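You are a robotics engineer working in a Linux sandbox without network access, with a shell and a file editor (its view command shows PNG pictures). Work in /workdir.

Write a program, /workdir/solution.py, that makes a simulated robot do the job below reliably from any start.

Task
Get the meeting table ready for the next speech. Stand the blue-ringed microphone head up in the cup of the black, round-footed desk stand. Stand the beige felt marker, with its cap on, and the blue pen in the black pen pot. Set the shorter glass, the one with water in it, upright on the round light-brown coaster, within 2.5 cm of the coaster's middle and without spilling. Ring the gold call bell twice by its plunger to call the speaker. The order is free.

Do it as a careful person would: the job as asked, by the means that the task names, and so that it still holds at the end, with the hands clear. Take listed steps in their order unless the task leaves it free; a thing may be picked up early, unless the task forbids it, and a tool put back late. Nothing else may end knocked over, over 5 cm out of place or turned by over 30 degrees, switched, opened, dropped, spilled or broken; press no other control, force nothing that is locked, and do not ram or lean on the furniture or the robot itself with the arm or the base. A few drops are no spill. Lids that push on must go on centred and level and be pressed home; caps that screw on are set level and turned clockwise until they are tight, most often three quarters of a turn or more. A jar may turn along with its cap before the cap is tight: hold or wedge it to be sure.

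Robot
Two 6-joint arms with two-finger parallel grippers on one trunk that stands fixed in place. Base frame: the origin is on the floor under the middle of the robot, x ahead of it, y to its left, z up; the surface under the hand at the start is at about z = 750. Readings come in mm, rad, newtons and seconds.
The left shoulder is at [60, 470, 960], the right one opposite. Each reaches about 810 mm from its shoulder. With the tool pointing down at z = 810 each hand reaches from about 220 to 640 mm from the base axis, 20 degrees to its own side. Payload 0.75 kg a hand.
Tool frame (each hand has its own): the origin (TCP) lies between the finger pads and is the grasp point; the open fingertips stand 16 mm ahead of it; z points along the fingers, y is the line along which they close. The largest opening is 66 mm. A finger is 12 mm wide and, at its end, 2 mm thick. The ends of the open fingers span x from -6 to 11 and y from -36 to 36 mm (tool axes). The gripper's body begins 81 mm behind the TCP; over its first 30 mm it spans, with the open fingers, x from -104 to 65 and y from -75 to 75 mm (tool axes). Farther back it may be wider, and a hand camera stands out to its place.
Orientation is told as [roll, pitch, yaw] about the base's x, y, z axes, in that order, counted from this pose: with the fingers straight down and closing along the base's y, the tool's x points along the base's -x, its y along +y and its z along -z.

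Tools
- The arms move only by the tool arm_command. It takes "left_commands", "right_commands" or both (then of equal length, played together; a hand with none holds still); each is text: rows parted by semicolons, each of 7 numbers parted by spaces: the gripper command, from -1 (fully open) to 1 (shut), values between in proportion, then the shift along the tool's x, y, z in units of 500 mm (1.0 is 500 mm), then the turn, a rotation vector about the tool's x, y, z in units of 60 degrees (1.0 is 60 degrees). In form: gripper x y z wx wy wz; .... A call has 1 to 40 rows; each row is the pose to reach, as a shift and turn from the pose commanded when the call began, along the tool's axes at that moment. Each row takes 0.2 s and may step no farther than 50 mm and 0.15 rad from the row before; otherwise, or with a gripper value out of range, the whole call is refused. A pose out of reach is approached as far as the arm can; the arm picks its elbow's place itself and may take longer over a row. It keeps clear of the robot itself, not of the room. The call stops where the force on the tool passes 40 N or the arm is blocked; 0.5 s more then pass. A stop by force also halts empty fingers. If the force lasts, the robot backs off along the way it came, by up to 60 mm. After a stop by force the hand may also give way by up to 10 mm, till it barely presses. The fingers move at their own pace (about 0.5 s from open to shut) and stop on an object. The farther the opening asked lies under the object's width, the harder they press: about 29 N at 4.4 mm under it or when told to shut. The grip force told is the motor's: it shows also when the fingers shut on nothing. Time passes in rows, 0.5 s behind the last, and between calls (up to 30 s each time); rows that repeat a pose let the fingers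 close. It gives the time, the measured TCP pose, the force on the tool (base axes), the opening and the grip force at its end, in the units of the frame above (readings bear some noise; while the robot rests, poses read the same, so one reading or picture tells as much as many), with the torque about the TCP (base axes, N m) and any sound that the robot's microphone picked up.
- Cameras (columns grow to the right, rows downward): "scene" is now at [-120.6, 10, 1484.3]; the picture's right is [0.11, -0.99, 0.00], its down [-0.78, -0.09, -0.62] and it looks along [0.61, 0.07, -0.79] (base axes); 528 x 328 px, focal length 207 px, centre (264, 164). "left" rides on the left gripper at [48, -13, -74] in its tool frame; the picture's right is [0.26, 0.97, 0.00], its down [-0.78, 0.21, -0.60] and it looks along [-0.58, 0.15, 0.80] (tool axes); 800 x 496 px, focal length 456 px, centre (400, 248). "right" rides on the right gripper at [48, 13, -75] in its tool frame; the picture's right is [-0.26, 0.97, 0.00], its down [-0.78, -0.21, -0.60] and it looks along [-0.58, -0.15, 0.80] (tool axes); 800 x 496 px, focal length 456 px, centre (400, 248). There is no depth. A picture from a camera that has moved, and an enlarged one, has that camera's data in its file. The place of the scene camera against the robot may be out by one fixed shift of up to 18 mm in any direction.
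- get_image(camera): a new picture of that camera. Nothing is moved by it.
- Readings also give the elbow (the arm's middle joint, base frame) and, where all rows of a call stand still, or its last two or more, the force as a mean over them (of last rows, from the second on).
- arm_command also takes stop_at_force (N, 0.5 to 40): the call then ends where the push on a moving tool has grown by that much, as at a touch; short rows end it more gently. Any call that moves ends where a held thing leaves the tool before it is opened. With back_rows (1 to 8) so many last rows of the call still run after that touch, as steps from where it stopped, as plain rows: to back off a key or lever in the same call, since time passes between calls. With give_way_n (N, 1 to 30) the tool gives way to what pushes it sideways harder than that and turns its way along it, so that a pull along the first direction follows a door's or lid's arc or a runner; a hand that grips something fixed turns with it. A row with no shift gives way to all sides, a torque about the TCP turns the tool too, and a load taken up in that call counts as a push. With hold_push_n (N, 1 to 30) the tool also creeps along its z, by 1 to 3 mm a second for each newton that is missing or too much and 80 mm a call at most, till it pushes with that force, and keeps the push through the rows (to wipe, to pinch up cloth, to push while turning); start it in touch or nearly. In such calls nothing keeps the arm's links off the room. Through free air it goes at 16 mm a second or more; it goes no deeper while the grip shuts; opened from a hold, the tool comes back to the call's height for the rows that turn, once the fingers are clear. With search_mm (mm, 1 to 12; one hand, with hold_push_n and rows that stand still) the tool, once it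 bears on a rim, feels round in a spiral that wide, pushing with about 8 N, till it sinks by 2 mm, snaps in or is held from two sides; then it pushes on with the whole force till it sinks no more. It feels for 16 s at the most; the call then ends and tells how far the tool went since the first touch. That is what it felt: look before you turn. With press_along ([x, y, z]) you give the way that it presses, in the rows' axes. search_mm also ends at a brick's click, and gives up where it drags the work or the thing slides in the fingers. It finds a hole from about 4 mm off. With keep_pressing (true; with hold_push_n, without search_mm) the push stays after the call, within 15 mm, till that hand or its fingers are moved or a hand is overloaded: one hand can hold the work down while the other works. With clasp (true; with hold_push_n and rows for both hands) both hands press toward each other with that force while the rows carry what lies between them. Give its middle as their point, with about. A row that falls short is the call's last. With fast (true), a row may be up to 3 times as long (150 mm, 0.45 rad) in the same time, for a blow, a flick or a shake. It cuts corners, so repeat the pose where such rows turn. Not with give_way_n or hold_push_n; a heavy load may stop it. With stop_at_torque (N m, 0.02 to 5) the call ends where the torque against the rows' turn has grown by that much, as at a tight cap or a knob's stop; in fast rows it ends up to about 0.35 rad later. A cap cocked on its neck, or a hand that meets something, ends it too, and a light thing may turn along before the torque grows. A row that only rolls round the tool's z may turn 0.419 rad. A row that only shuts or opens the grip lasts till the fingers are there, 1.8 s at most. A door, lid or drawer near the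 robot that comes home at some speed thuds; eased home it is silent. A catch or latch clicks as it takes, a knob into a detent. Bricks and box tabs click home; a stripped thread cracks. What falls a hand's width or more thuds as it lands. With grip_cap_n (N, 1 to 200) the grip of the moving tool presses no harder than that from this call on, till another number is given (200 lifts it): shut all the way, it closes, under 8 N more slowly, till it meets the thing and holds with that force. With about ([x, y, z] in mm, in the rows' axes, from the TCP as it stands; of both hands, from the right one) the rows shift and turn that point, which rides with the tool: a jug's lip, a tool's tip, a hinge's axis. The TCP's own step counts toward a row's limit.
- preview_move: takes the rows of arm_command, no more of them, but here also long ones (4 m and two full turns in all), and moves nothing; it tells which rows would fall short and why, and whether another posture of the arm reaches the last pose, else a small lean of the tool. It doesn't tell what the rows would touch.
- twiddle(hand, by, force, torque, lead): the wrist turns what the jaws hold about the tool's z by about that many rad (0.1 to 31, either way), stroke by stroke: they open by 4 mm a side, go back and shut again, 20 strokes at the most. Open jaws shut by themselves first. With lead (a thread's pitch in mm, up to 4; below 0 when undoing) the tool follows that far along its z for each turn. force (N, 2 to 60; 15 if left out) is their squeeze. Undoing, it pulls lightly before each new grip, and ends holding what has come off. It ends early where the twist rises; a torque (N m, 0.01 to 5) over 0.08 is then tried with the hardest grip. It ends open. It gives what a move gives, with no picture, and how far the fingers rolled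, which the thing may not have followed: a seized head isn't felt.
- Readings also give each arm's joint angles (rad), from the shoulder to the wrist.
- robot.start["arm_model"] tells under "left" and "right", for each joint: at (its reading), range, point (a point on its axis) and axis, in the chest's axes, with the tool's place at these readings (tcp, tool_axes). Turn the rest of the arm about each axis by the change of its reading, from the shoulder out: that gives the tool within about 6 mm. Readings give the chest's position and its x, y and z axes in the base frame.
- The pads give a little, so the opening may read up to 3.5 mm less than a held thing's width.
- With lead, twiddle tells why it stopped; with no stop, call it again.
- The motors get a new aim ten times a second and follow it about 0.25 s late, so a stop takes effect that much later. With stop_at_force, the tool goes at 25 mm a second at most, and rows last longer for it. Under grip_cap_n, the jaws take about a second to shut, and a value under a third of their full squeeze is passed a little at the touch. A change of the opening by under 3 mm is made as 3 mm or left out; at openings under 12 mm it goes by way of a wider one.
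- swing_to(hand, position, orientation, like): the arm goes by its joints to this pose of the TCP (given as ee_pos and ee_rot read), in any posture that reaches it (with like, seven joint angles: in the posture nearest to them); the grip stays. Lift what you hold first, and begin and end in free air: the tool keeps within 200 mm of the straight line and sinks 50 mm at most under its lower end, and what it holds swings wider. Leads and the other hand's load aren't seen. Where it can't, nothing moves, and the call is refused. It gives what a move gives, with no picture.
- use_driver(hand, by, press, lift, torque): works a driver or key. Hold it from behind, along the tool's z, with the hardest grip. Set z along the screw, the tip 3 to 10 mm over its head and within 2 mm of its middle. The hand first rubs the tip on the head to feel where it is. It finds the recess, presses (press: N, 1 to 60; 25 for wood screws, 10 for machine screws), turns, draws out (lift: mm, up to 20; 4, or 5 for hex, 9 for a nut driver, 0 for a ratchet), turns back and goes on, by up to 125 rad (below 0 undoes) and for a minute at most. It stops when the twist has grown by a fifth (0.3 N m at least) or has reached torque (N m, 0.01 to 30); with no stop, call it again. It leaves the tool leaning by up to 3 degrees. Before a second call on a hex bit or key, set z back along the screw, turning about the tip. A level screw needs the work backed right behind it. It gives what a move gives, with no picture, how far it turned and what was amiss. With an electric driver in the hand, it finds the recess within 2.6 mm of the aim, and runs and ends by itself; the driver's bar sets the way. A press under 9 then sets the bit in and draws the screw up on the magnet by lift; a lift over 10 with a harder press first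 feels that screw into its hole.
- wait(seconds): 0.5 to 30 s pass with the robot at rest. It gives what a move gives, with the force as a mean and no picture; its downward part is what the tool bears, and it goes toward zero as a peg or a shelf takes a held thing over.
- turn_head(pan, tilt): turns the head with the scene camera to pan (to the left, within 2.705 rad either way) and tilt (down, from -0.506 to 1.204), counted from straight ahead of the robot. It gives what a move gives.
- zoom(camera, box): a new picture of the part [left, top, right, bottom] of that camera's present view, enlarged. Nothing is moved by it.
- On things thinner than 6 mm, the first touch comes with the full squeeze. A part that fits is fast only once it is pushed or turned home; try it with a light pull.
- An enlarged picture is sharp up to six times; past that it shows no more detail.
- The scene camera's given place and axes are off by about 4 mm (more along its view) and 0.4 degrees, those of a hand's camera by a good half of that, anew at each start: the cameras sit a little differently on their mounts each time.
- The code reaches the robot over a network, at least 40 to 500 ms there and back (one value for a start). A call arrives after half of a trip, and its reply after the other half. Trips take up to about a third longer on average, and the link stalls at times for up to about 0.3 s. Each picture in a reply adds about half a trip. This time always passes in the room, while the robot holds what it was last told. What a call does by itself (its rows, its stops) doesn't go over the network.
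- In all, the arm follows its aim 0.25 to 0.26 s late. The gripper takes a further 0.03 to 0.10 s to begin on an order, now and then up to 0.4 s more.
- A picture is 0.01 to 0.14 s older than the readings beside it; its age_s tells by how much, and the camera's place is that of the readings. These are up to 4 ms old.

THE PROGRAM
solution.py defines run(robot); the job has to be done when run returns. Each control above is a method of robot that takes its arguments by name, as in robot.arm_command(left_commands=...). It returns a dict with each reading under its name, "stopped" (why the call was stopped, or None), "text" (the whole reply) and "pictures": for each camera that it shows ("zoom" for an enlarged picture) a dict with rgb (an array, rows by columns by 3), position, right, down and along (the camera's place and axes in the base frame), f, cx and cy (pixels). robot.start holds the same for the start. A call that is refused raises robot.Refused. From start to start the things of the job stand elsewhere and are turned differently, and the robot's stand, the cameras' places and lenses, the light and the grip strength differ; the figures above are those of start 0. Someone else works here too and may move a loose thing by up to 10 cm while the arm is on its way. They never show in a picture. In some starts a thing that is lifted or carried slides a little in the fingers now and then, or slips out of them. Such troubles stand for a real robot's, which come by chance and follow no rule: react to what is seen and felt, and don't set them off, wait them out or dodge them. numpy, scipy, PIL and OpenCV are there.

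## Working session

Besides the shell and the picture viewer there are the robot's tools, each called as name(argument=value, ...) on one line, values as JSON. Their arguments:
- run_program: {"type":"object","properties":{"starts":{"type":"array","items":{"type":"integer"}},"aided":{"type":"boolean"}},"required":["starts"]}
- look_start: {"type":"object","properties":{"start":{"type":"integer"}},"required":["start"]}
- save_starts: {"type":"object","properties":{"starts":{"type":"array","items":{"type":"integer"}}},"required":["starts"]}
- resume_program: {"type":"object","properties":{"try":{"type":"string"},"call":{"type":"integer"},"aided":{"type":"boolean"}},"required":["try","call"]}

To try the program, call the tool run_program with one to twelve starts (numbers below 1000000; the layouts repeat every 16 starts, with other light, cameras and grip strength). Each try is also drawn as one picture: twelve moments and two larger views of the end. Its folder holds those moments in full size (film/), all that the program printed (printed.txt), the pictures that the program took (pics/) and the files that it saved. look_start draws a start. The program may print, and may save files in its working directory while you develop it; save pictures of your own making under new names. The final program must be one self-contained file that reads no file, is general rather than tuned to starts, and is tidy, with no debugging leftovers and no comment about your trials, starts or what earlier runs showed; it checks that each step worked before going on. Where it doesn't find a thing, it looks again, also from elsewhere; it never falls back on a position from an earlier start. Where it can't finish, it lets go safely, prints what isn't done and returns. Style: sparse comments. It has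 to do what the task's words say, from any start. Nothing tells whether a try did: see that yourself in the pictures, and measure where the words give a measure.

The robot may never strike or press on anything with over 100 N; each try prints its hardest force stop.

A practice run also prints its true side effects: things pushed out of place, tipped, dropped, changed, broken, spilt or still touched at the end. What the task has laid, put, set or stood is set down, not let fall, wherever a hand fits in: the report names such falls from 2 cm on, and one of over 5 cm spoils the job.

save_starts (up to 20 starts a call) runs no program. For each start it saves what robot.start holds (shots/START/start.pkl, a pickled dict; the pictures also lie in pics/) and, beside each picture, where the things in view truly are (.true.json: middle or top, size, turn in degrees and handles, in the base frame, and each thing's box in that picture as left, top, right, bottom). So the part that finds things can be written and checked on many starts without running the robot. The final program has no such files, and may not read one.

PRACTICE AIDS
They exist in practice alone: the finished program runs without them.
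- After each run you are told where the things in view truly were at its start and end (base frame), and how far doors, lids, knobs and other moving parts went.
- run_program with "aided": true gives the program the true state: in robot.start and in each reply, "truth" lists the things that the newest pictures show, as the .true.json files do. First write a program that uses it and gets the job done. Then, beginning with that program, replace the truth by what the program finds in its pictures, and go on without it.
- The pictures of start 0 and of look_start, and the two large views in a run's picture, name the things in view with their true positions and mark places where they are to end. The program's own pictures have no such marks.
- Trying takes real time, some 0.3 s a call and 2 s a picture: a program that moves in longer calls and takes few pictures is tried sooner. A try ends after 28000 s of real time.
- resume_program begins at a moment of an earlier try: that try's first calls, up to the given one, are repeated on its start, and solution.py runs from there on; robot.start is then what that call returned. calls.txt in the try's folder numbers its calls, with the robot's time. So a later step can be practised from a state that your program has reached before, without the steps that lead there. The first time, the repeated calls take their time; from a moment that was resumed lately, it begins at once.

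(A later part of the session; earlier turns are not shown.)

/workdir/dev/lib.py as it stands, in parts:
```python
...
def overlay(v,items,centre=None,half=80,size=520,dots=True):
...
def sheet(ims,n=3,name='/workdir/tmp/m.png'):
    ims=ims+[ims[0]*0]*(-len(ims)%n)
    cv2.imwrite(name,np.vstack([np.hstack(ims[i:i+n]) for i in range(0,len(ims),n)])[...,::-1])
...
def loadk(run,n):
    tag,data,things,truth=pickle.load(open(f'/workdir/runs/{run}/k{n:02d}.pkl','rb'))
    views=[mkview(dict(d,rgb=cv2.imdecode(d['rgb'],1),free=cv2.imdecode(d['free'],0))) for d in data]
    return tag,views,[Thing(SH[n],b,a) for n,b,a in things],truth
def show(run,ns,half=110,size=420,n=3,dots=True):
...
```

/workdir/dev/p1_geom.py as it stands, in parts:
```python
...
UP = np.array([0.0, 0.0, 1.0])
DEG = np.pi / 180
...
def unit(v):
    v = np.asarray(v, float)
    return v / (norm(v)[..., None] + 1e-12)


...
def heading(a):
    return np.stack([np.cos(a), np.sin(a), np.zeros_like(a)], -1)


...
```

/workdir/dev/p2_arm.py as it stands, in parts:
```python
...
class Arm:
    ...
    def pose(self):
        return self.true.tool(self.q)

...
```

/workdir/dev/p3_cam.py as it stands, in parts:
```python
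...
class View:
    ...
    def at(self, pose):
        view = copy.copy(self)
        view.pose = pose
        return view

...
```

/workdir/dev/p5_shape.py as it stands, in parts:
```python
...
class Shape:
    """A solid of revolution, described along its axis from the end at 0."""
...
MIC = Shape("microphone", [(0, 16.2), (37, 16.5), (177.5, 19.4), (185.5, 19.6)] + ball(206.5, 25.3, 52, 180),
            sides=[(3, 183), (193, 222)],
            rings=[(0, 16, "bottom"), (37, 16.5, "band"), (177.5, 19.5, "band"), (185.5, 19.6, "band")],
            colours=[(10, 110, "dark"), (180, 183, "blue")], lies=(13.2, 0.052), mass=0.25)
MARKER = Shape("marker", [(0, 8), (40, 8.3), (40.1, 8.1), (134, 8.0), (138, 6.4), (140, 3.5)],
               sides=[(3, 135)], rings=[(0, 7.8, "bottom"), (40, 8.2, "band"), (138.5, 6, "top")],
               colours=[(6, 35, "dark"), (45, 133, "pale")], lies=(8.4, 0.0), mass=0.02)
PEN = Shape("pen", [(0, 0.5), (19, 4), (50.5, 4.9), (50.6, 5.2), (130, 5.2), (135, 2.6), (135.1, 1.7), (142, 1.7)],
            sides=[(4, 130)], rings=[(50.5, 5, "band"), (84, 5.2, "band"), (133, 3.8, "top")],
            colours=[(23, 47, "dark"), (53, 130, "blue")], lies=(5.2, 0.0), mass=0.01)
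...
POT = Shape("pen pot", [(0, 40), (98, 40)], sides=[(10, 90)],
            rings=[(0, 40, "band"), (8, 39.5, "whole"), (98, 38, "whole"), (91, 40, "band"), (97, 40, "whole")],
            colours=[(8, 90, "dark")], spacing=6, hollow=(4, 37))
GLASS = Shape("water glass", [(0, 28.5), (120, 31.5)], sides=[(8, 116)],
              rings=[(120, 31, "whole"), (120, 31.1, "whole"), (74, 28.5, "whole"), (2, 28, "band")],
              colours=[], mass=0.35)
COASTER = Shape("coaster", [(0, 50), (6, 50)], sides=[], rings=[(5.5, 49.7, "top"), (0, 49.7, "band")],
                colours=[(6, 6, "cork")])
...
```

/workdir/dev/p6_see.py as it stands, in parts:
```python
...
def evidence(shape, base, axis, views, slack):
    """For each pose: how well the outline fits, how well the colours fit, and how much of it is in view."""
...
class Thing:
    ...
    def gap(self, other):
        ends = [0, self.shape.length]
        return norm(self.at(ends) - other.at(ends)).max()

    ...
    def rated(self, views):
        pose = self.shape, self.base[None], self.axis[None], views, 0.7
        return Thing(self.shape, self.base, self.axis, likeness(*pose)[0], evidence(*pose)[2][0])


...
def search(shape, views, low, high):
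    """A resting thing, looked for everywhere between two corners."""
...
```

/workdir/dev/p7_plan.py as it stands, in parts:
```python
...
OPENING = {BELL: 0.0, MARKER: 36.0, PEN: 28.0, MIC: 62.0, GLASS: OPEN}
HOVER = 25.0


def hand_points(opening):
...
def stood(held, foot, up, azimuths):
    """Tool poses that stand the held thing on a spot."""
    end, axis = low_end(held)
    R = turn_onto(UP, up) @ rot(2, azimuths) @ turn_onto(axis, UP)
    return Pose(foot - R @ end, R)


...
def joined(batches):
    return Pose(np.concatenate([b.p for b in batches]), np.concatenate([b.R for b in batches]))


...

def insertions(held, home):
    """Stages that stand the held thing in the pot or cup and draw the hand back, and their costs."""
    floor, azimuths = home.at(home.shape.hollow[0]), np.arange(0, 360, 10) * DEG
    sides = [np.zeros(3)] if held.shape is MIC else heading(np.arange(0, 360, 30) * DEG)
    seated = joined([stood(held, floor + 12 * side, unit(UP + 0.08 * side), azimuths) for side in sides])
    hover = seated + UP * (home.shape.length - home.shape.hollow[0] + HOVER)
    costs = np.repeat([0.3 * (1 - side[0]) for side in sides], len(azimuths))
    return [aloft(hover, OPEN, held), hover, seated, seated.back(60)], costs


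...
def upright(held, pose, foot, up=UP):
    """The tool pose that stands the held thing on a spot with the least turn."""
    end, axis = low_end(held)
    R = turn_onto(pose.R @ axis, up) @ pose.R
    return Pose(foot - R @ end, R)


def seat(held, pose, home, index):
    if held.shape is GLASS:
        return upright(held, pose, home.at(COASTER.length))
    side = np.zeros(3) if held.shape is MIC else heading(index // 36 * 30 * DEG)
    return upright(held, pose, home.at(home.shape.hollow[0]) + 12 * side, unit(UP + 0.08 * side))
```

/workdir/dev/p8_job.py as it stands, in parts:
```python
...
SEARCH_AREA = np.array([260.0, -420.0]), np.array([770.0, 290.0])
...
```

```bash
cd /workdir; cat > solution.py <<'EOF'
import numpy as np
from scipy.spatial.transform import Rotation
def run(robot):
    r = robot.start
    R = Rotation.from_euler("xyz", r["left_ee_rot"]).as_matrix() @ np.diag([-1., 1, -1])
    def tell(r):
        t = {x['name']: x for x in robot.get_image(camera='right').get('truth') + robot.get_image(camera='left').get('truth')}
        print(r['time_s'], r['left_ee_pos'], 'w', r['left_width'], 'ff', r['left_finger_force'], 'F', r['left_ft_force'], r['left_wrist_torque'], r['stopped'], t.get('water glass', {}).get('centre'), [l for l in r['text'].split('\n') if l.startswith('heard')])
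    tell(r)
    for i in range(9):
        d = R.T @ [0, 0, 7] / 500
        row = "1 %.6f %.6f %.6f 0 0 0" % tuple(d)
        r = robot.arm_command(left_commands=";".join([row] * 3))
        tell(r)
    for i in range(3):
        tell(robot.wait(seconds=2))
EOF
```

```text
(no output)
```

resume_program(try="013_start2", call=169, aided=true)

```text
start 2: the program ran to its end; ended at 280 s after 38 calls; force stops 0; side effects: water glass is still touched; picture: runs/014_start2/film.png
truly, at the start (base frame, mm): blue-ringed microphone middle [349.0, -246.0, 770.0], turned 91.0 degrees; cup of the desk stand top [550.0, -230.0, 770.0], turned 0.0 degrees; felt marker middle [511.0, 193.0, 758.0], turned -79.0 degrees; pen middle [555.0, -66.0, 755.0], turned -89.0 degrees; water glass middle [351.0, -24.0, 810.0], turned 23.0 degrees; coaster middle [321.0, 105.0, 753.0], turned -178.0 degrees; bell plunger middle [650.0, -100.0, 809.0], slid to -0.0 (shut 0.0, open 6.0); blue microphone switch middle [347.0, -257.0, 789.0], slid to -0.0 (shut 0.0, open 10.0); pen pot middle [440.0, 78.0, 799.0], turned -97.0 degrees; blue microphone's battery cap middle [240.0, -260.0, 764.0], turned 91.0 degrees; microphone desk stand middle [550.0, -230.0, 797.0], turned 0.0 degrees; mobile phone middle [355.0, 208.0, 755.0], turned 3.0 degrees; phone stopwatch key middle [416.0, 211.0, 761.0], slid to -0.0 (shut 0.0, open 1.0); marker cap middle [454.0, 183.0, 760.0], turned -79.0 degrees; call bell middle [650.0, -100.0, 773.0], turned 0.0 degrees
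truly, at the end (base frame, mm): blue-ringed microphone middle [349.0, -246.0, 770.0], turned 91.0 degrees; cup of the desk stand top [550.0, -230.0, 770.0], turned 0.0 degrees; felt marker middle [447.0, 89.0, 832.0], turned 127.0 degrees; pen pot top [440.0, 78.0, 754.0], turned -97.0 degrees; pen middle [555.0, -66.0, 755.0], turned -89.0 degrees; water glass middle [353.0, -21.0, 822.0], turned 24.0 degrees; coaster middle [321.0, 105.0, 753.0], turned -178.0 degrees; pen pot middle [440.0, 78.0, 799.0], turned -97.0 degrees; marker cap middle [446.0, 90.0, 774.0], turned 127.0 degrees; mobile phone middle [355.0, 208.0, 755.0], turned 3.0 degrees; blue microphone's battery cap middle [240.0, -260.0, 764.0], turned 91.0 degrees; microphone desk stand middle [550.0, -230.0, 797.0], turned 0.0 degrees; call bell middle [650.0, -100.0, 773.0], turned 0.0 degrees; wooden gavel middle [646.0, 130.0, 786.0], turned 0.0 degrees; sound block middle [720.0, 128.0, 764.0], turned 0.0 degrees; agenda middle [420.0, -750.0, 750.0], its own corners [[322.0, -833.0, 751.0], [531.0, -815.0, 750.0], [518.0, -667.0, 750.0], [309.0, -685.0, 750.0]], 100% lying open
truly, parts that move: bell plunger slides from 0 (shut) to 6 (open) mm: -0 at the start, -0 to 4.5 on the way, -0 at the end; blue microphone switch slides from 0 (shut) to 10 (open) mm: -0 at the start, -0 to -0 on the way, -0 at the end; phone stopwatch key slides from 0 (shut) to 1 (open) mm: -0 at the start, -0 to -0 on the way, -0 at the end
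257.4 [361.1, -11.0, 817.3] w 59.8 ff 26.4 F [-1.7, 9.3, 0.0] [-0.24, -0.09, -0.29] None [351.0, -24.0, 810.0] []
259.0 [360.1, -10.3, 817.4] w 59.8 ff 25.5 F [-2.4, 7.3, -2.3] [-0.36, -0.05, -0.27] None [350.0, -23.0, 810.0] []
260.4 [358.7, -8.9, 817.5] w 59.8 ff 26.0 F [1.0, 0.6, -6.5] [-0.35, -0.08, -0.3] None [349.0, -21.0, 811.0] []
261.9 [357.9, -7.0, 818.0] w 59.8 ff 25.6 F [2.1, -2.8, -10.4] [-0.26, -0.06, -0.3] None [348.0, -19.0, 811.0] []
263.3 [358.0, -6.9, 824.6] w 59.8 ff 26.4 F [2.8, -4.8, -13.2] [-0.26, -0.05, -0.31] None [348.0, -19.0, 818.0] []
264.7 [357.7, -6.7, 831.7] w 59.8 ff 26.0 F [2.3, -3.8, -12.2] [-0.3, -0.05, -0.27] None [348.0, -19.0, 825.0] []
266.2 [357.5, -5.7, 836.9] w 59.8 ff 25.4 F [-0.3, 3.3, -12.3] [-0.33, -0.05, -0.31] None [348.0, -18.0, 830.0] []
268.1 [357.9, -7.4, 850.4] w 61.2 ff 26.1 F [2.3, -10.3, -9.2] [0.18, 0.11, 0.23] None [352.0, -19.0, 811.0] []
269.6 [357.9, -6.7, 851.1] w 61.2 ff 25.8 F [0.3, 0.5, -11.3] [-0.32, -0.04, -0.29] None [352.0, -18.0, 812.0] []
271.0 [358.1, -7.1, 857.0] w 61.2 ff 25.8 F [-0.5, 2.8, -12.6] [-0.27, -0.12, -0.3] None [352.0, -18.0, 818.0] []
273.9 [358.5, -8.1, 858.8] w 61.2 ff 25.9 F [0.5, 0.1, -12.5] [-0.25, -0.03, -0.23] None [352.0, -19.0, 819.0] []
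276.7 [358.5, -8.4, 860.2] w 61.2 ff 26.0 F [0.6, -2.9, -10.4] [-0.19, -0.04, -0.2] None [353.0, -20.0, 821.0] []
279.5 [358.8, -9.1, 861.4] w 61.2 ff 26.0 F [0.9, -4.1, -10.2] [-0.18, -0.06, -0.16] None [353.0, -21.0, 822.0] []
```

```bash
cd /workdir; for s in 13 1 15 9 5; do grep -E 'kept.*held water' runs/013_start$s/out.txt; grep -A12 'held water glass moved' runs/013_start$s/out.txt | grep -E 'confirm coaster \[|lower' | cut -c1-150; done; python -c "
exec(open('dev/lib.py').read())
import re
ims=[]
for s in (13,1,9):
    run=f'013_start{s}'
    k=int(re.search(r'kept (\d+) held water',open(f'runs/{run}/out.txt').read()).group(1))
    tag,views,things,T=loadk(run,k)
    print(s,things[0].at(60),things[0].axis,T['water glass'],T['coaster']['centre'],views[0].pose.p)
    for v in views: ims.append(overlay(v,[(t.shape,t.base,t.axis) for t in things],half=110,size=480))
sheet(ims[0::2]+ims[1::2],3)
"
```

```text
 892 c227  435s   kept 17 held water glass
 893 c227  435s confirm coaster [-0.1 -0.1  0. ] 0.42 0.34 (array([-0.1, -0.1,  0. ]), 0.42)
 907 c229  444s lower 7 [2.1 2.6 7.7] 59.0
 767 c230  338s   kept 17 held water glass
 767 c230  338s confirm coaster [0.2 0.9 0. ] 0.32 0.28 (array([0.2, 1.2, 0. ]), 0.32)
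 780 c232  345s lower 7 [0.9 0.2 0.2] 59.7
 784 c233  347s lower 4 [0.4 1.  2.6] 59.7
 788 c234  348s lower 1 [1.  0.9 5. ] 59.7
 588 c172  276s   kept 12 held water glass
 589 c172  276s confirm coaster [-0.1  0.2  0. ] 0.52 1.59 (array([-0.1,  0.2,  0. ]), 0.52)
 603 c174  284s lower 7 [-1.1 -0.2 -1.1] 59.4
 607 c175  285s lower 4 [-0.1 -0.2  1.2] 59.4
 611 c176  287s lower 1 [ 1.5 -1.5  4.1] 59.4
 773 c201  336s   kept 15 held water glass
 774 c201  336s confirm coaster [-0.3 -0.1  0. ] 0.5 1.58 (array([-0.4, -0.1,  0. ]), 0.5)
 788 c203  344s lower 7 [-1.   0.8 -1. ] 58.7
 791 c204  346s lower 4 [-0.6  0.3  1.4] 58.7
 795 c205  347s lower 1 [ 0.6 -1.6  4.3] 58.7
 958 c222  428s   kept 20 held water glass
 959 c222  428s confirm coaster [-0.2  0.1  0. ] 0.5 1.01 (array([-0.2,  0.1,  0. ]), 0.5)
 973 c224  436s lower 7 [ 1.6 -0.4 -0.4] 59.8
 977 c225  438s lower 4 [-1.  -0.9 -1.6] 59.8
 981 c226  440s lower 1 [ 0.8 -0.8 -0.4] 59.8
 984 c227  441s lower -2 [0.7 1.5 0.6] 59.8
 988 c228  443s lower -5 [0.1 0.6 3. ] 59.8
 991 c229  445s lower -8 [1.9 2.5 6.6] 59.8
13 [356.98  26.79 853.91] [-0.01 -0.04  1.  ] {'name': 'water glass', 'centre': [359.0, 15.0, 840.0], 'size': [64.0, 62.0, 120.0], 'yaw': -3.0, 'tilt': 0, 'foot_top_z': [780.0, 900.0]} [361.0, 16.0, 753.0] [347.36 265.86 924.03]
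1 [339.13  11.68 847.16] [-0.   -0.09  1.  ] {'name': 'water glass', 'centre': [338.0, 5.0, 843.0], 'size': [64.0, 62.0, 120.0], 'yaw': -134.0, 'tilt': 0, 'foot_top_z': [783.0, 903.0]} [338.0, 5.0, 753.0] [325.23 251.52 928.73]
9 [324.9   54.16 845.31] [-0.03 -0.01  1.  ] {'name': 'water glass', 'centre': [330.0, 52.0, 842.0], 'size': [64.0, 62.0, 120.0], 'yaw': -47.0, 'tilt': 0, 'foot_top_z': [782.0, 902.0]} [330.0, 52.0, 753.0] [ 338.96 -210.06 1004.87]
```

View /workdir/tmp/m.png

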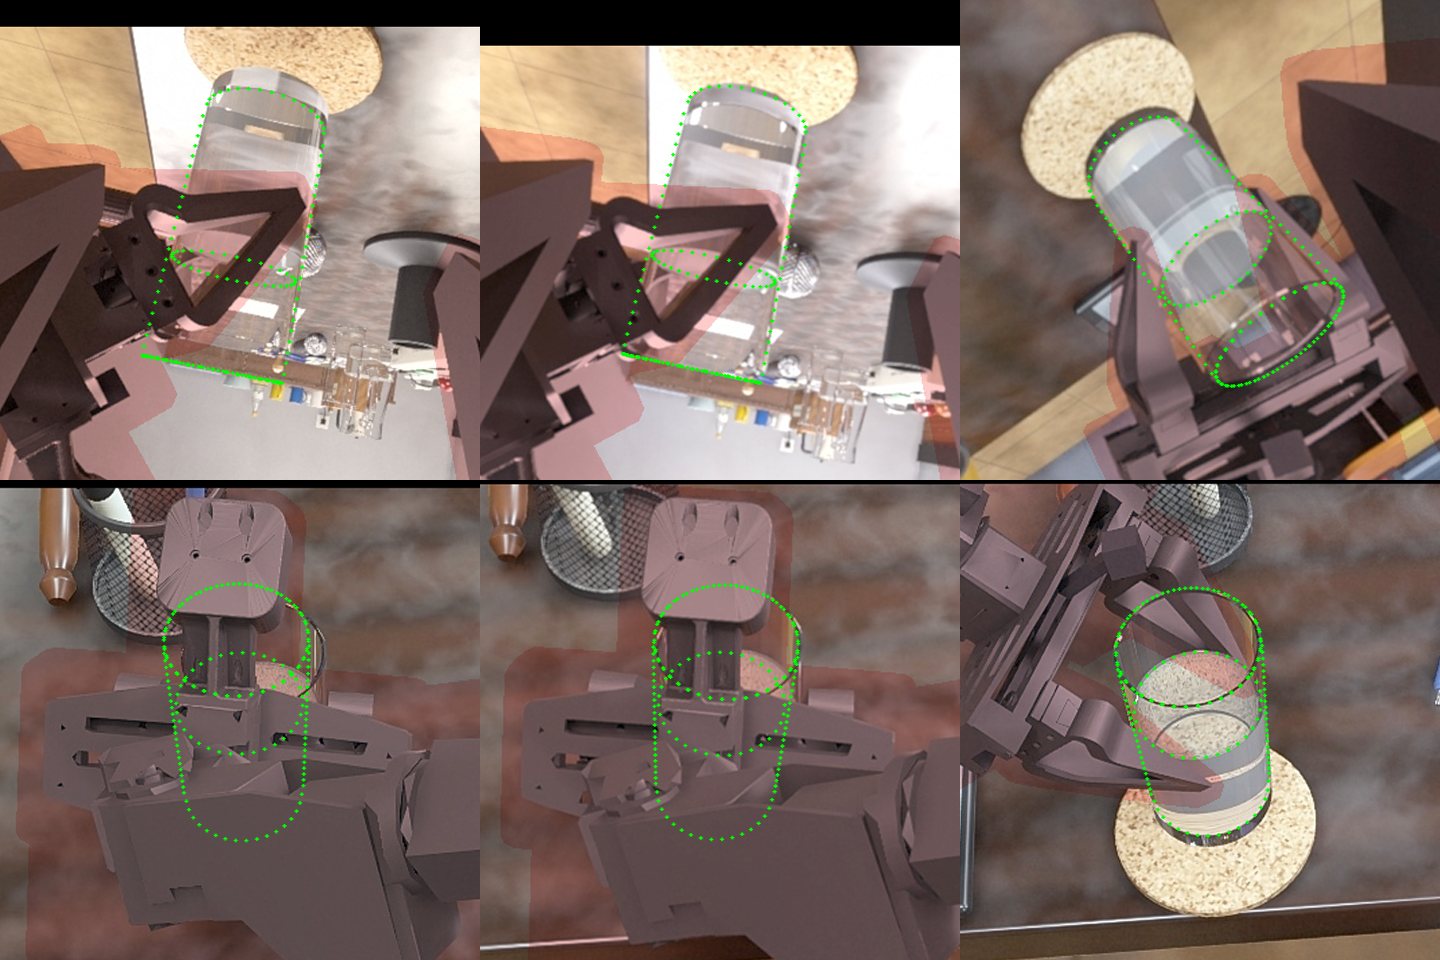

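```bash
cd /workdir; cat dev/t_plan.py; python -c "
exec(open('dev/lib.py').read())
show('013_start2',[9],size=900,n=1)
tag,views,things,T=loadk('013_start2',9)
for t in things: print(t.shape.name,t.base,t.axis)
for n in T: print(n,T[n].get('centre'),T[n].get('size'),T[n].get('yaw'),T[n].get('tilt'))
"
```

```text
exec(open('dev/lib.py').read())
class R_: pass
def mkjob(k):
    st=pickle.load(open(f'shots/{k}/start.pkl','rb'));r=R_();r.start=st
    T={}
    for f in glob.glob(f'shots/{k}/pics/*.true.json'):
        for t in json.load(open(f))['things']:
            if 'centre' in t: T[t['name']]=t
    job=Job(r)
    for sh in SHAPES:
        p=truepose(sh,T)
        if p is not None: job.things[sh]=Thing(sh,*p)
    for a in job.arms:
        a.swing=(lambda a: lambda q: (setattr(a,'q',q),setattr(a,'n',getattr(a,'n',0)+1)))(a);a.rest=lambda:None
    job.cameras=R_();job.cameras.head=Pose(np.array([-120.,10,1484]),np.eye(3))
    job.cameras.lenses={}
    for a in job.arms:
        v=View(st['pictures'][a.hand]);v.pose=a.pose.inverse()@v.pose
        for f in fingers(OPEN): v.hide(f,4)
        job.cameras.lenses[a]=v;a.grip=(lambda a:lambda o:setattr(a,'opening',o))(a)
    job.cameras.shows=lambda *x:Cameras.shows(job.cameras,*x)
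    return job
if __name__=='__main__':
  for k in map(int,sys.argv[1:]):
    job=mkjob(k);job.park();print('== start',k,[s.name for s in SHAPES if s not in job.things],[a.n for a in job.arms])
    steps=[sh for sh in STEPS if sh in job.things and HOME.get(sh,sh) in job.things]
    while steps:
        t0=time.time();sh=job.choose(steps);steps.remove(sh)
        r=job.plan(sh,job.around(sh))
        if not r: print(sh.name,'NO PLAN');continue
        a=r.arm;g=r.poses[-1];a.width=OPENING[sh]
        msg=f'{sh.name[:6]:6s} {a.hand[0]} {r.cost:.1f} lean{np.degrees(np.arcsin(abs(g.R[2,1]))):.0f} z={g.R[:,2]} q={np.degrees(r.q[-1]).round()} {time.time()-t0:.1f}s'
        try:
            a.n=0;job.travel(a,r.q[0]);msg+=f' sw{a.n}'
            if sh is not BELL:
                a.held=job.things.pop(sh).moved(g.inverse());a.q=r.q[-1]
                o=job.onward(a,a.held,g,np.sign(a.q[4]),job.around())
                msg+=f' | {o.cost:.1f} z={o.poses[2].R[:,2]} q={np.degrees(o.q[-1]).round()}'
                if True:
                    a.q=a.true.solve(aloft(g,OPEN,a.held),np.sign(a.q[4]));a.n=0;job.travel(a,o.q[0]);msg+=f' sw{a.n}'
                    a.q=a.true.solve(o.poses[1],np.sign(a.q[4]));h=job.other(a);home=HOME[sh];t0=time.time()
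                    ok=job.watch(h,job.things[home].at(home.length)+np.outer([0,40,20,70,100,-20*(sh is not GLASS)],UP),o.q,[home,PEN,MARKER]);msg+=f' watch {ok} {h.pose.point(CAMERA).round()} {time.time()-t0:.1f}s'
                job.things[sh]=a.held.moved(o.poses[2]);a.held=None;a.q=a.true.solve(aloft(o.poses[3],OPEN),np.sign(o.q[0,4]))
            job.park();msg+=' parked %s'%[bool(np.allclose(b.q,posture(b,*PARK[b.hand]),atol=.03)) for b in job.arms]
        except Setback as e: msg+=' SETBACK '+str(e);a.held=None;a.q=posture(a,*PARK[a.hand])
        print(msg)
pen pot [437.59  78.1  750.  ] [0. 0. 1.]
desk stand [ 546.35 -228.82  750.  ] [0. 0. 1.]
coaster [319.66 105.16 750.  ] [0. 0. 1.]
bell [646.6  -99.83 750.  ] [0. 0. 1.]
water glass [349.39 -23.57 750.  ] [0. 0. 1.]
microphone [ 219.33 -260.41  763.2 ] [0.99 0.12 0.05]
pen [ 553.07 -136.34  755.2 ] [-0.  1.  0.]
marker [453.58  90.51 756.77] [-0.07 -0.01  1.  ]
blue-ringed microphone [349.0, -246.0, 770.0] [50.0, 50.0, 205.0] 91.0 93
felt marker [447.0, 89.0, 832.0] [16.0, 16.0, 125.0] 127.0 180
pen [555.0, -66.0, 755.0] [142.0, 12.0, 10.0] -89.0 0
water glass [351.0, -24.0, 810.0] [64.0, 62.0, 120.0] 23.0 0
coaster [321.0, 105.0, 753.0] [100.0, 100.0, 6.0] -178.0 0
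bell plunger [650.0, -100.0, 809.0] None None None
blue microphone switch [347.0, -257.0, 789.0] None None None
blue microphone's battery cap [240.0, -260.0, 764.0] [33.0, 33.0, 36.0] 91.0 93
microphone desk stand [550.0, -230.0, 797.0] [124.0, 124.0, 95.0] 0.0 0
pen pot [440.0, 78.0, 799.0] [80.0, 80.0, 98.0] -97.0 0
call bell [650.0, -100.0, 773.0] [86.0, 86.0, 46.0] 0.0 0
mobile phone [355.0, 208.0, 755.0] [137.0, 70.0, 10.0] 3.0 0
phone stopwatch key [416.0, 211.0, 761.0] None None None
marker cap [446.0, 90.0, 774.0] [19.0, 17.0, 40.0] 127.0 180
agenda [420.0, -750.0, 750.0] None None None
wooden gavel [646.0, 130.0, 786.0] [252.0, 110.0, 56.0] 0.0 12
sound block [720.0, 128.0, 764.0] [176.0, 176.0, 28.0] 0.0 0
timing report [820.0, -165.0, 750.0] None None None
tall glass [630.0, -750.0, 825.0] [64.0, 62.0, 150.0] 0.0 0
sugar sachet [930.0, -30.0, 752.0] [70.0, 35.0, 4.0] 0.0 0
raffle ticket [920.0, 185.0, 751.0] None None None
```

View /workdir/tmp/m.png

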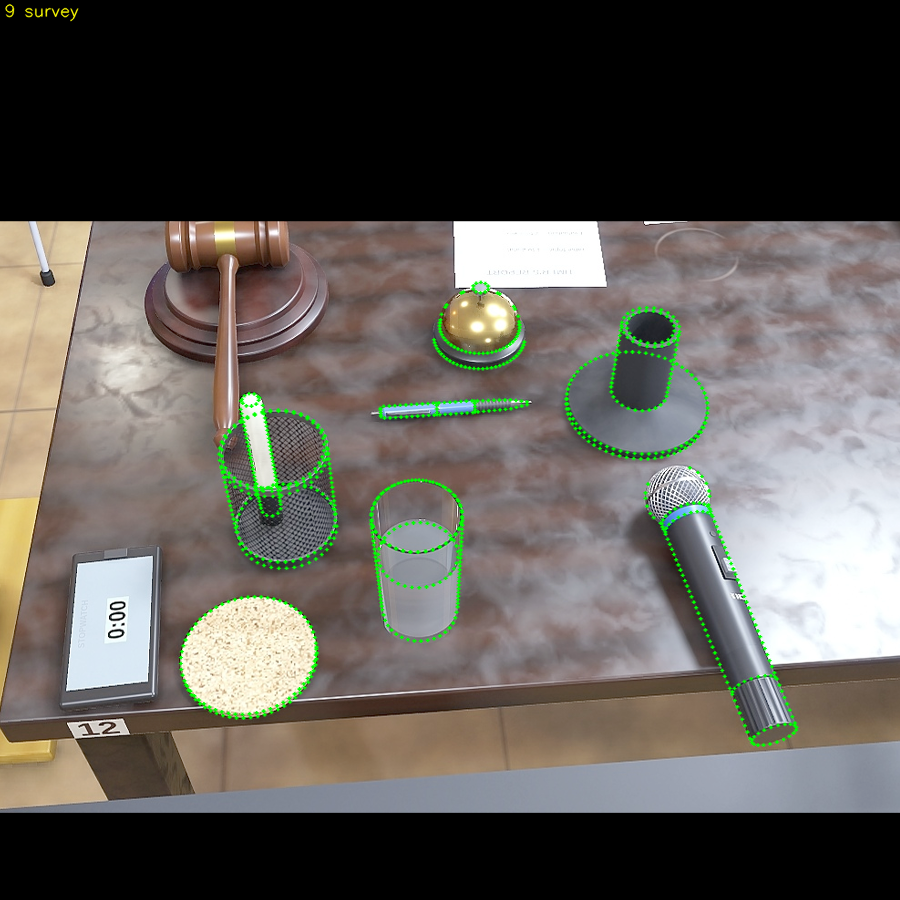

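```bash
cd /workdir; grep -h press runs/013_start*/out.txt | cut -c1-100; python - <<'EOF'
import re
def sub(f,a,b,n=1):
    s=open(f).read(); assert s.count(a)>=1,(f,a); open(f,'w').write(s.replace(a,b) if n==0 else s.replace(a,b,n))
P='dev/p7_plan.py';J='dev/p8_job.py'
sub(P,'''def insertions(held, home):''','''def stances(shape, home):
    """Spots for a thing's foot and its ways up from there: what stands in the pot leans to its wall."""
    sides = heading(np.arange(0, 360, 30) * DEG) if home.shape is POT else np.zeros((1, 3))
    floor = home.at(home.shape.hollow[0])
    return [(floor + 11 * side, unit(UP + 0.14 * side)) for side in sides]


def insertions(held, home):''')
sub(P,'''    floor, azimuths = home.at(home.shape.hollow[0]), np.arange(0, 360, 10) * DEG
    sides = [np.zeros(3)] if held.shape is MIC else heading(np.arange(0, 360, 30) * DEG)
    seated = joined([stood(held, floor + 12 * side, unit(UP + 0.08 * side), azimuths) for side in sides])
''','''    seated = joined([stood(held, foot, up, AZIMUTHS) for foot, up in stances(home)])
''')
sub(P,'def stances(shape, home):','def stances(home):')
sub(P,'''    costs = np.repeat([0.3 * (1 - side[0]) for side in sides], len(azimuths))
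''','''    costs = np.repeat([0.3 - 2 * up[0] for _, up in stances(home)], len(AZIMUTHS))
''')
sub(P,'''HOVER = 25.0
''','''HOVER = 25.0
AZIMUTHS = np.arange(0, 360, 10) * DEG
''')
s=open(P).read(); s=s[:s.index('def seat(')]+'''def seat(held, pose, home, index):
    """The tool pose that sets the held thing in its place, for the route with this index."""
    foot, up = (home.at(COASTER.length), UP) if held.shape is GLASS else stances(home)[index // len(AZIMUTHS)]
    return upright(held, pose, foot, up)
'''; open(P,'w').write(s)
EOF
cat > dev/t_glass.py <<'EOF'
exec(open('dev/lib.py').read())
import re
G2=Shape("water glass", [(0, 28.5), (120, 31.5)], sides=[(8, 116)],rings=[(120, 31, "whole"), (120, 31.1, "whole"), (74, 28.5, "whole"), (2, 28, "band")],colours=[], mass=0.35)
for run in sorted(glob.glob('runs/013_*')):
    run=run[5:]
    for k in map(int,re.findall(r'kept (\d+) survey',open(f'runs/{run}/out.txt').read())[:7]):
        tag,views,things,T=loadk(run,k)
        out=[]
        for t in things:
            f=search(t.shape,views,*SEARCH_AREA)
            out.append(f"{t.shape.name[:4]} {t.rated(views).score:.2f}"+(f"/{f.score:.2f}@{f.base[:2].round()}" if f and f.gap(t)>12 else ''))
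        print(run,k,' | '.join(out),flush=True)
EOF
timeout 560 python dev/t_glass.py | cut -c1-230
```

```text
 180 c78    85s press 10 [ 0.6 -0.3 -5.1] ['click']
 184 c79    86s press 13 [ 1.6  0.8 -6.7] ['click']
 195 c82    92s press 10 [ 0.7  0.2 -7. ] ['click']
 223 c78   120s press 10 [ 0.7  1.  -4.3] ['click']
 228 c79   122s press 13 [ 1.8  1.3 -5.7] ['click']
 240 c82   129s press 10 [-0.8 -0.1 -6.5] ['click']
 181 c77    96s press 10 [ 1.2  1.3 -4.5] ['click']
 185 c78    98s press 13 [ 2.   1.6 -5.2] ['click']
 189 c79   100s press 16 [ 2.4  2.4 -7.3] ['click']
 204 c83   108s press 10 [ 0.3  0.7 -6.2] ['click']
 161 c74    80s press 10 [ 0.9  0.  -6.1] ['click']
 171 c77    86s press 10 [ 1.9  0.1 -5.6] ['click']
 194 c68    99s press 10 [ 0.4  0.8 -5.5] ['click']
 198 c69   101s press 13 [ 1.7  2.6 -6.3] ['click']
 211 c72   108s press 10 [ 0.1 -0.2 -6.9] ['click']
 193 c77    96s press 10 [ 1.1  0.3 -5.4] ['click']
 197 c78    98s press 13 [ 1.5  1.6 -7.1] ['click']
 209 c81   104s press 10 [ 0.2  1.1 -5.9] ['click']
013_start1 1 pen  0.47 | desk 0.55 | coas 0.57 | bell 0.47 | wate 0.44 | micr 0.34 | mark 0.55 | pen 0.39
013_start1 4 pen  0.47 | desk 0.55 | coas 0.57 | bell 0.46 | wate 0.43 | micr 0.33 | mark 0.54 | pen 0.40
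013_start1 9 pen  0.45 | desk 0.55 | coas 0.58 | bell 0.48 | wate 0.43 | micr 0.34 | mark 0.55 | pen 0.29/0.27@[545.  70.]
013_start1 14 pen  0.40 | desk 0.54 | coas 0.58 | bell 0.48 | wate 0.42 | micr 0.34 | pen 0.29/0.27@[544.  70.] | mark 0.28/0.25@[ 226. -259.]
013_start1 19 pen  0.39 | desk 0.55 | coas 0.49 | bell 0.49 | micr 0.35 | pen 0.28/0.27@[544.  70.] | mark 0.27/0.25@[ 226. -259.] | wate 0.39
013_start1 26 pen  0.40 | desk 0.49 | coas 0.49 | bell 0.48 | pen 0.30/0.29@[544.  70.] | mark 0.27/0.22@[445. 188.] | wate 0.39 | micr 0.35/0.22@[ 553. -222.]
013_start13 1 pen  0.46 | desk 0.50 | coas 0.56 | bell 0.48 | wate 0.41 | micr 0.38 | mark 0.54 | pen 0.44
013_start13 4 pen  0.47 | desk 0.50 | coas 0.56 | bell 0.48 | wate 0.41 | micr 0.38 | mark 0.54 | pen 0.44
013_start13 9 pen  0.44 | desk 0.50 | coas 0.56 | bell 0.48 | wate 0.41 | micr 0.38 | mark 0.55 | pen 0.30/0.32@[736.  50.]
013_start13 14 pen  0.39 | desk 0.50 | coas 0.57 | bell 0.46 | wate 0.41 | micr 0.37 | pen 0.31/0.34@[736.  50.] | mark 0.25/0.24@[ 225. -257.]
013_start13 19 pen  0.40 | desk 0.55 | coas 0.40 | bell 0.46 | micr 0.37 | pen 0.31/0.33@[735.  51.] | mark 0.24/0.24@[ 225. -256.] | wate 0.42
013_start13 26 pen  0.39 | desk 0.49 | coas 0.40 | bell 0.49 | pen 0.30/0.33@[736.  50.] | mark 0.24/0.19@[ 288. -162.] | wate 0.42 | micr 0.36/0.21@[ 553. -218.]
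013_start15 1 pen  0.47 | desk 0.55 | coas 0.57 | bell 0.47 | wate 0.43 | micr 0.37 | mark 0.54 | pen 0.38
013_start15 4 pen  0.47 | desk 0.55 | coas 0.57 | bell 0.49 | wate 0.43 | micr 0.37 | mark 0.55 | pen 0.38
013_start15 9 pen  0.35 | desk 0.54 | coas 0.57 | bell 0.49 | wate 0.43 | micr 0.37 | pen 0.38 | mark 0.33/0.24@[ 225. -259.]
013_start15 14 pen  0.33 | desk 0.54 | coas 0.46 | bell 0.47 | micr 0.36 | pen 0.46 | mark 0.33/0.24@[ 225. -259.] | wate 0.37
013_start15 19 pen  0.31 | desk 0.55 | coas 0.46 | bell 0.46 | micr 0.36 | mark 0.33/0.24@[ 225. -261.] | wate 0.38 | pen 0.28/0.25@[688. 138.]
013_start15 26 pen  0.31 | desk 0.49 | coas 0.46 | bell 0.47 | mark 0.33/0.22@[441. 189.] | wate 0.38 | pen 0.28/0.22@[ 722. -402.] | micr 0.36/0.22@[ 552. -221.]
013_start2 1 pen  0.44 | desk 0.53 | coas 0.51 | bell 0.45 | wate 0.43 | micr 0.32 | mark 0.54 | pen 0.34
013_start2 4 pen  0.44 | desk 0.53 | coas 0.50 | bell 0.46 | wate 0.43 | micr 0.32 | mark 0.54 | pen 0.35
013_start2 9 pen  0.42 | desk 0.53 | coas 0.50 | bell 0.45 | wate 0.43 | micr 0.32 | pen 0.35 | mark 0.39/0.28@[615. 115.]
013_start2 14 pen  0.22/0.23@[ 736. -327.] | desk 0.53 | coas 0.03/0.21@[658. -94.] | bell 0.45 | micr 0.32 | pen 0.32/0.13@[553.   4.] | mark 0.34/0.28@[614. 116.]
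013_start2 17 pen  0.13/0.23@[ 736. -327.] | desk 0.53 | coas 0.33 | bell 0.42 | micr 0.32 | pen 0.23/0.12@[ 306. -240.] | mark 0.34/0.31@[615. 116.]
013_start2 18 pen  0.13/0.23@[ 736. -327.] | desk 0.53 | coas 0.33 | bell 0.41 | micr 0.32 | pen 0.23/0.12@[ 306. -240.] | mark 0.33/0.32@[615. 116.]
013_start2 19 pen  0.13/0.23@[ 736. -327.] | desk 0.53 | coas 0.33 | bell 0.42 | micr 0.32 | pen 0.24/0.12@[ 306. -240.] | mark 0.33/0.31@[615. 116.]
013_start5 1 pen  0.49 | desk 0.59 | coas 0.57 | bell 0.47 | wate 0.42 | micr 0.37 | mark 0.54 | pen 0.47
013_start5 4 pen  0.49 | desk 0.59 | coas 0.57 | bell 0.47 | wate 0.43 | micr 0.37 | mark 0.53 | pen 0.47
013_start5 7 pen  0.47 | desk 0.59 | coas 0.57 | bell 0.47 | wate 0.43 | micr 0.36 | mark 0.54 | pen 0.40
013_start5 12 pen  0.42 | desk 0.59 | coas 0.57 | bell 0.46 | wate 0.42 | micr 0.37 | mark 0.54 | pen 0.31/0.25@[707.  30.]
013_start5 17 pen  0.40 | desk 0.59 | coas 0.57 | bell 0.47 | wate 0.42 | micr 0.37 | pen 0.29/0.24@[707.  31.] | mark 0.29/0.23@[ 223. -260.]
013_start5 22 pen  0.31 | desk 0.59 | coas 0.43 | bell 0.47 | micr 0.37 | pen 0.29/0.23@[707.  31.] | mark 0.30/0.23@[ 222. -258.] | wate 0.39
013_start5 29 pen  0.31 | desk 0.52 | coas 0.43 | bell 0.49 | pen 0.29/0.24@[707.  31.] | mark 0.31/0.22@[442. 186.] | wate 0.40 | micr 0.37/0.22@[ 551. -224.]
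013_start9 1 pen  0.45 | desk 0.55 | coas 0.55 | bell 0.48 | wate 0.47 | micr 0.37 | mark 0.55 | pen 0.36
013_start9 4 pen  0.46 | desk 0.55 | coas 0.55 | bell 0.47 | wate 0.47 | micr 0.37 | mark 0.55 | pen 0.37
013_start9 7 pen  0.46 | desk 0.54 | coas 0.55 | bell 0.48 | wate 0.46 | micr 0.36 | pen 0.37 | mark 0.54
013_start9 12 pen  0.36 | desk 0.54 | coas 0.55 | bell 0.48 | wate 0.46 | micr 0.36 | pen 0.37 | mark 0.31/0.22@[ 220. -255.]
013_start9 17 pen  0.37 | desk 0.54 | coas 0.46 | bell 0.48 | micr 0.36 | pen 0.39 | mark 0.31/0.22@[ 220. -255.] | wate 0.42
013_start9 20 pen  0.37 | desk 0.54 | coas 0.45 | bell 0.48 | micr 0.36 | mark 0.31/0.23@[ 220. -255.] | wate 0.43 | pen 0.40
013_start9 25 pen  0.30 | desk 0.54 | coas 0.46 | bell 0.48 | micr 0.35 | mark 0.29/0.23@[ 220. -255.] | wate 0.43 | pen 0.20/0.12@[ 331. -266.]
```

```bash
cd /workdir; ls runs; python -c "
exec(open('dev/lib.py').read())
ims=[]
for run,k,sh in (('013_start13',14,PEN),('013_start15',19,PEN),('013_start5',12,PEN),('013_start2',17,MARKER)):
    tag,views,things,T=loadk(run,k)
    f=search(sh,views,*SEARCH_AREA);print(f.score,evidence(sh,f.base[None],f.axis[None],views,.7))
    ims.append(overlay(views[0],[(sh,f.base,f.axis)],half=100,size=360))
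for run in ('013_start13','013_start15','013_start2','013_start9'):
    tag,views,things,T=loadk(run,1)
    f=[t for t in things if t.shape is PEN][0];print(evidence(PEN,f.base[None],f.axis[None],views,.7))
    ims.append(overlay(views[0],[(PEN,f.base,f.axis)],half=100,size=360,dots=False))
sheet(ims,4)
"
```

```text
002_start0
003_start1
003_start2
003_start3
003_start6
004_start0
005_start0
005_start4
005_start7
006_start0
006_start4
006_start7
007_start4
008_start0
009_start7
010_start7
011_start7
012_start0
012_start13
012_start2
012_start7
013_start1
013_start13
013_start15
013_start2
013_start5
013_start9
014_start2
0.33791205530103335 (array([0.33]), array([0.92]), array([0.99]))
0.2500198081473946 (array([0.29]), array([0.73]), array([0.99]))
0.2492609576995839 (array([0.27]), array([0.8]), array([0.99]))
0.3143363907256684 (array([0.35]), array([0.8]), array([0.69]))
(array([0.44]), array([0.93]), array([0.99]))
(array([0.37]), array([0.92]), array([0.99]))
(array([0.41]), array([0.75]), array([0.99]))
(array([0.41]), array([0.81]), array([0.99]))
```

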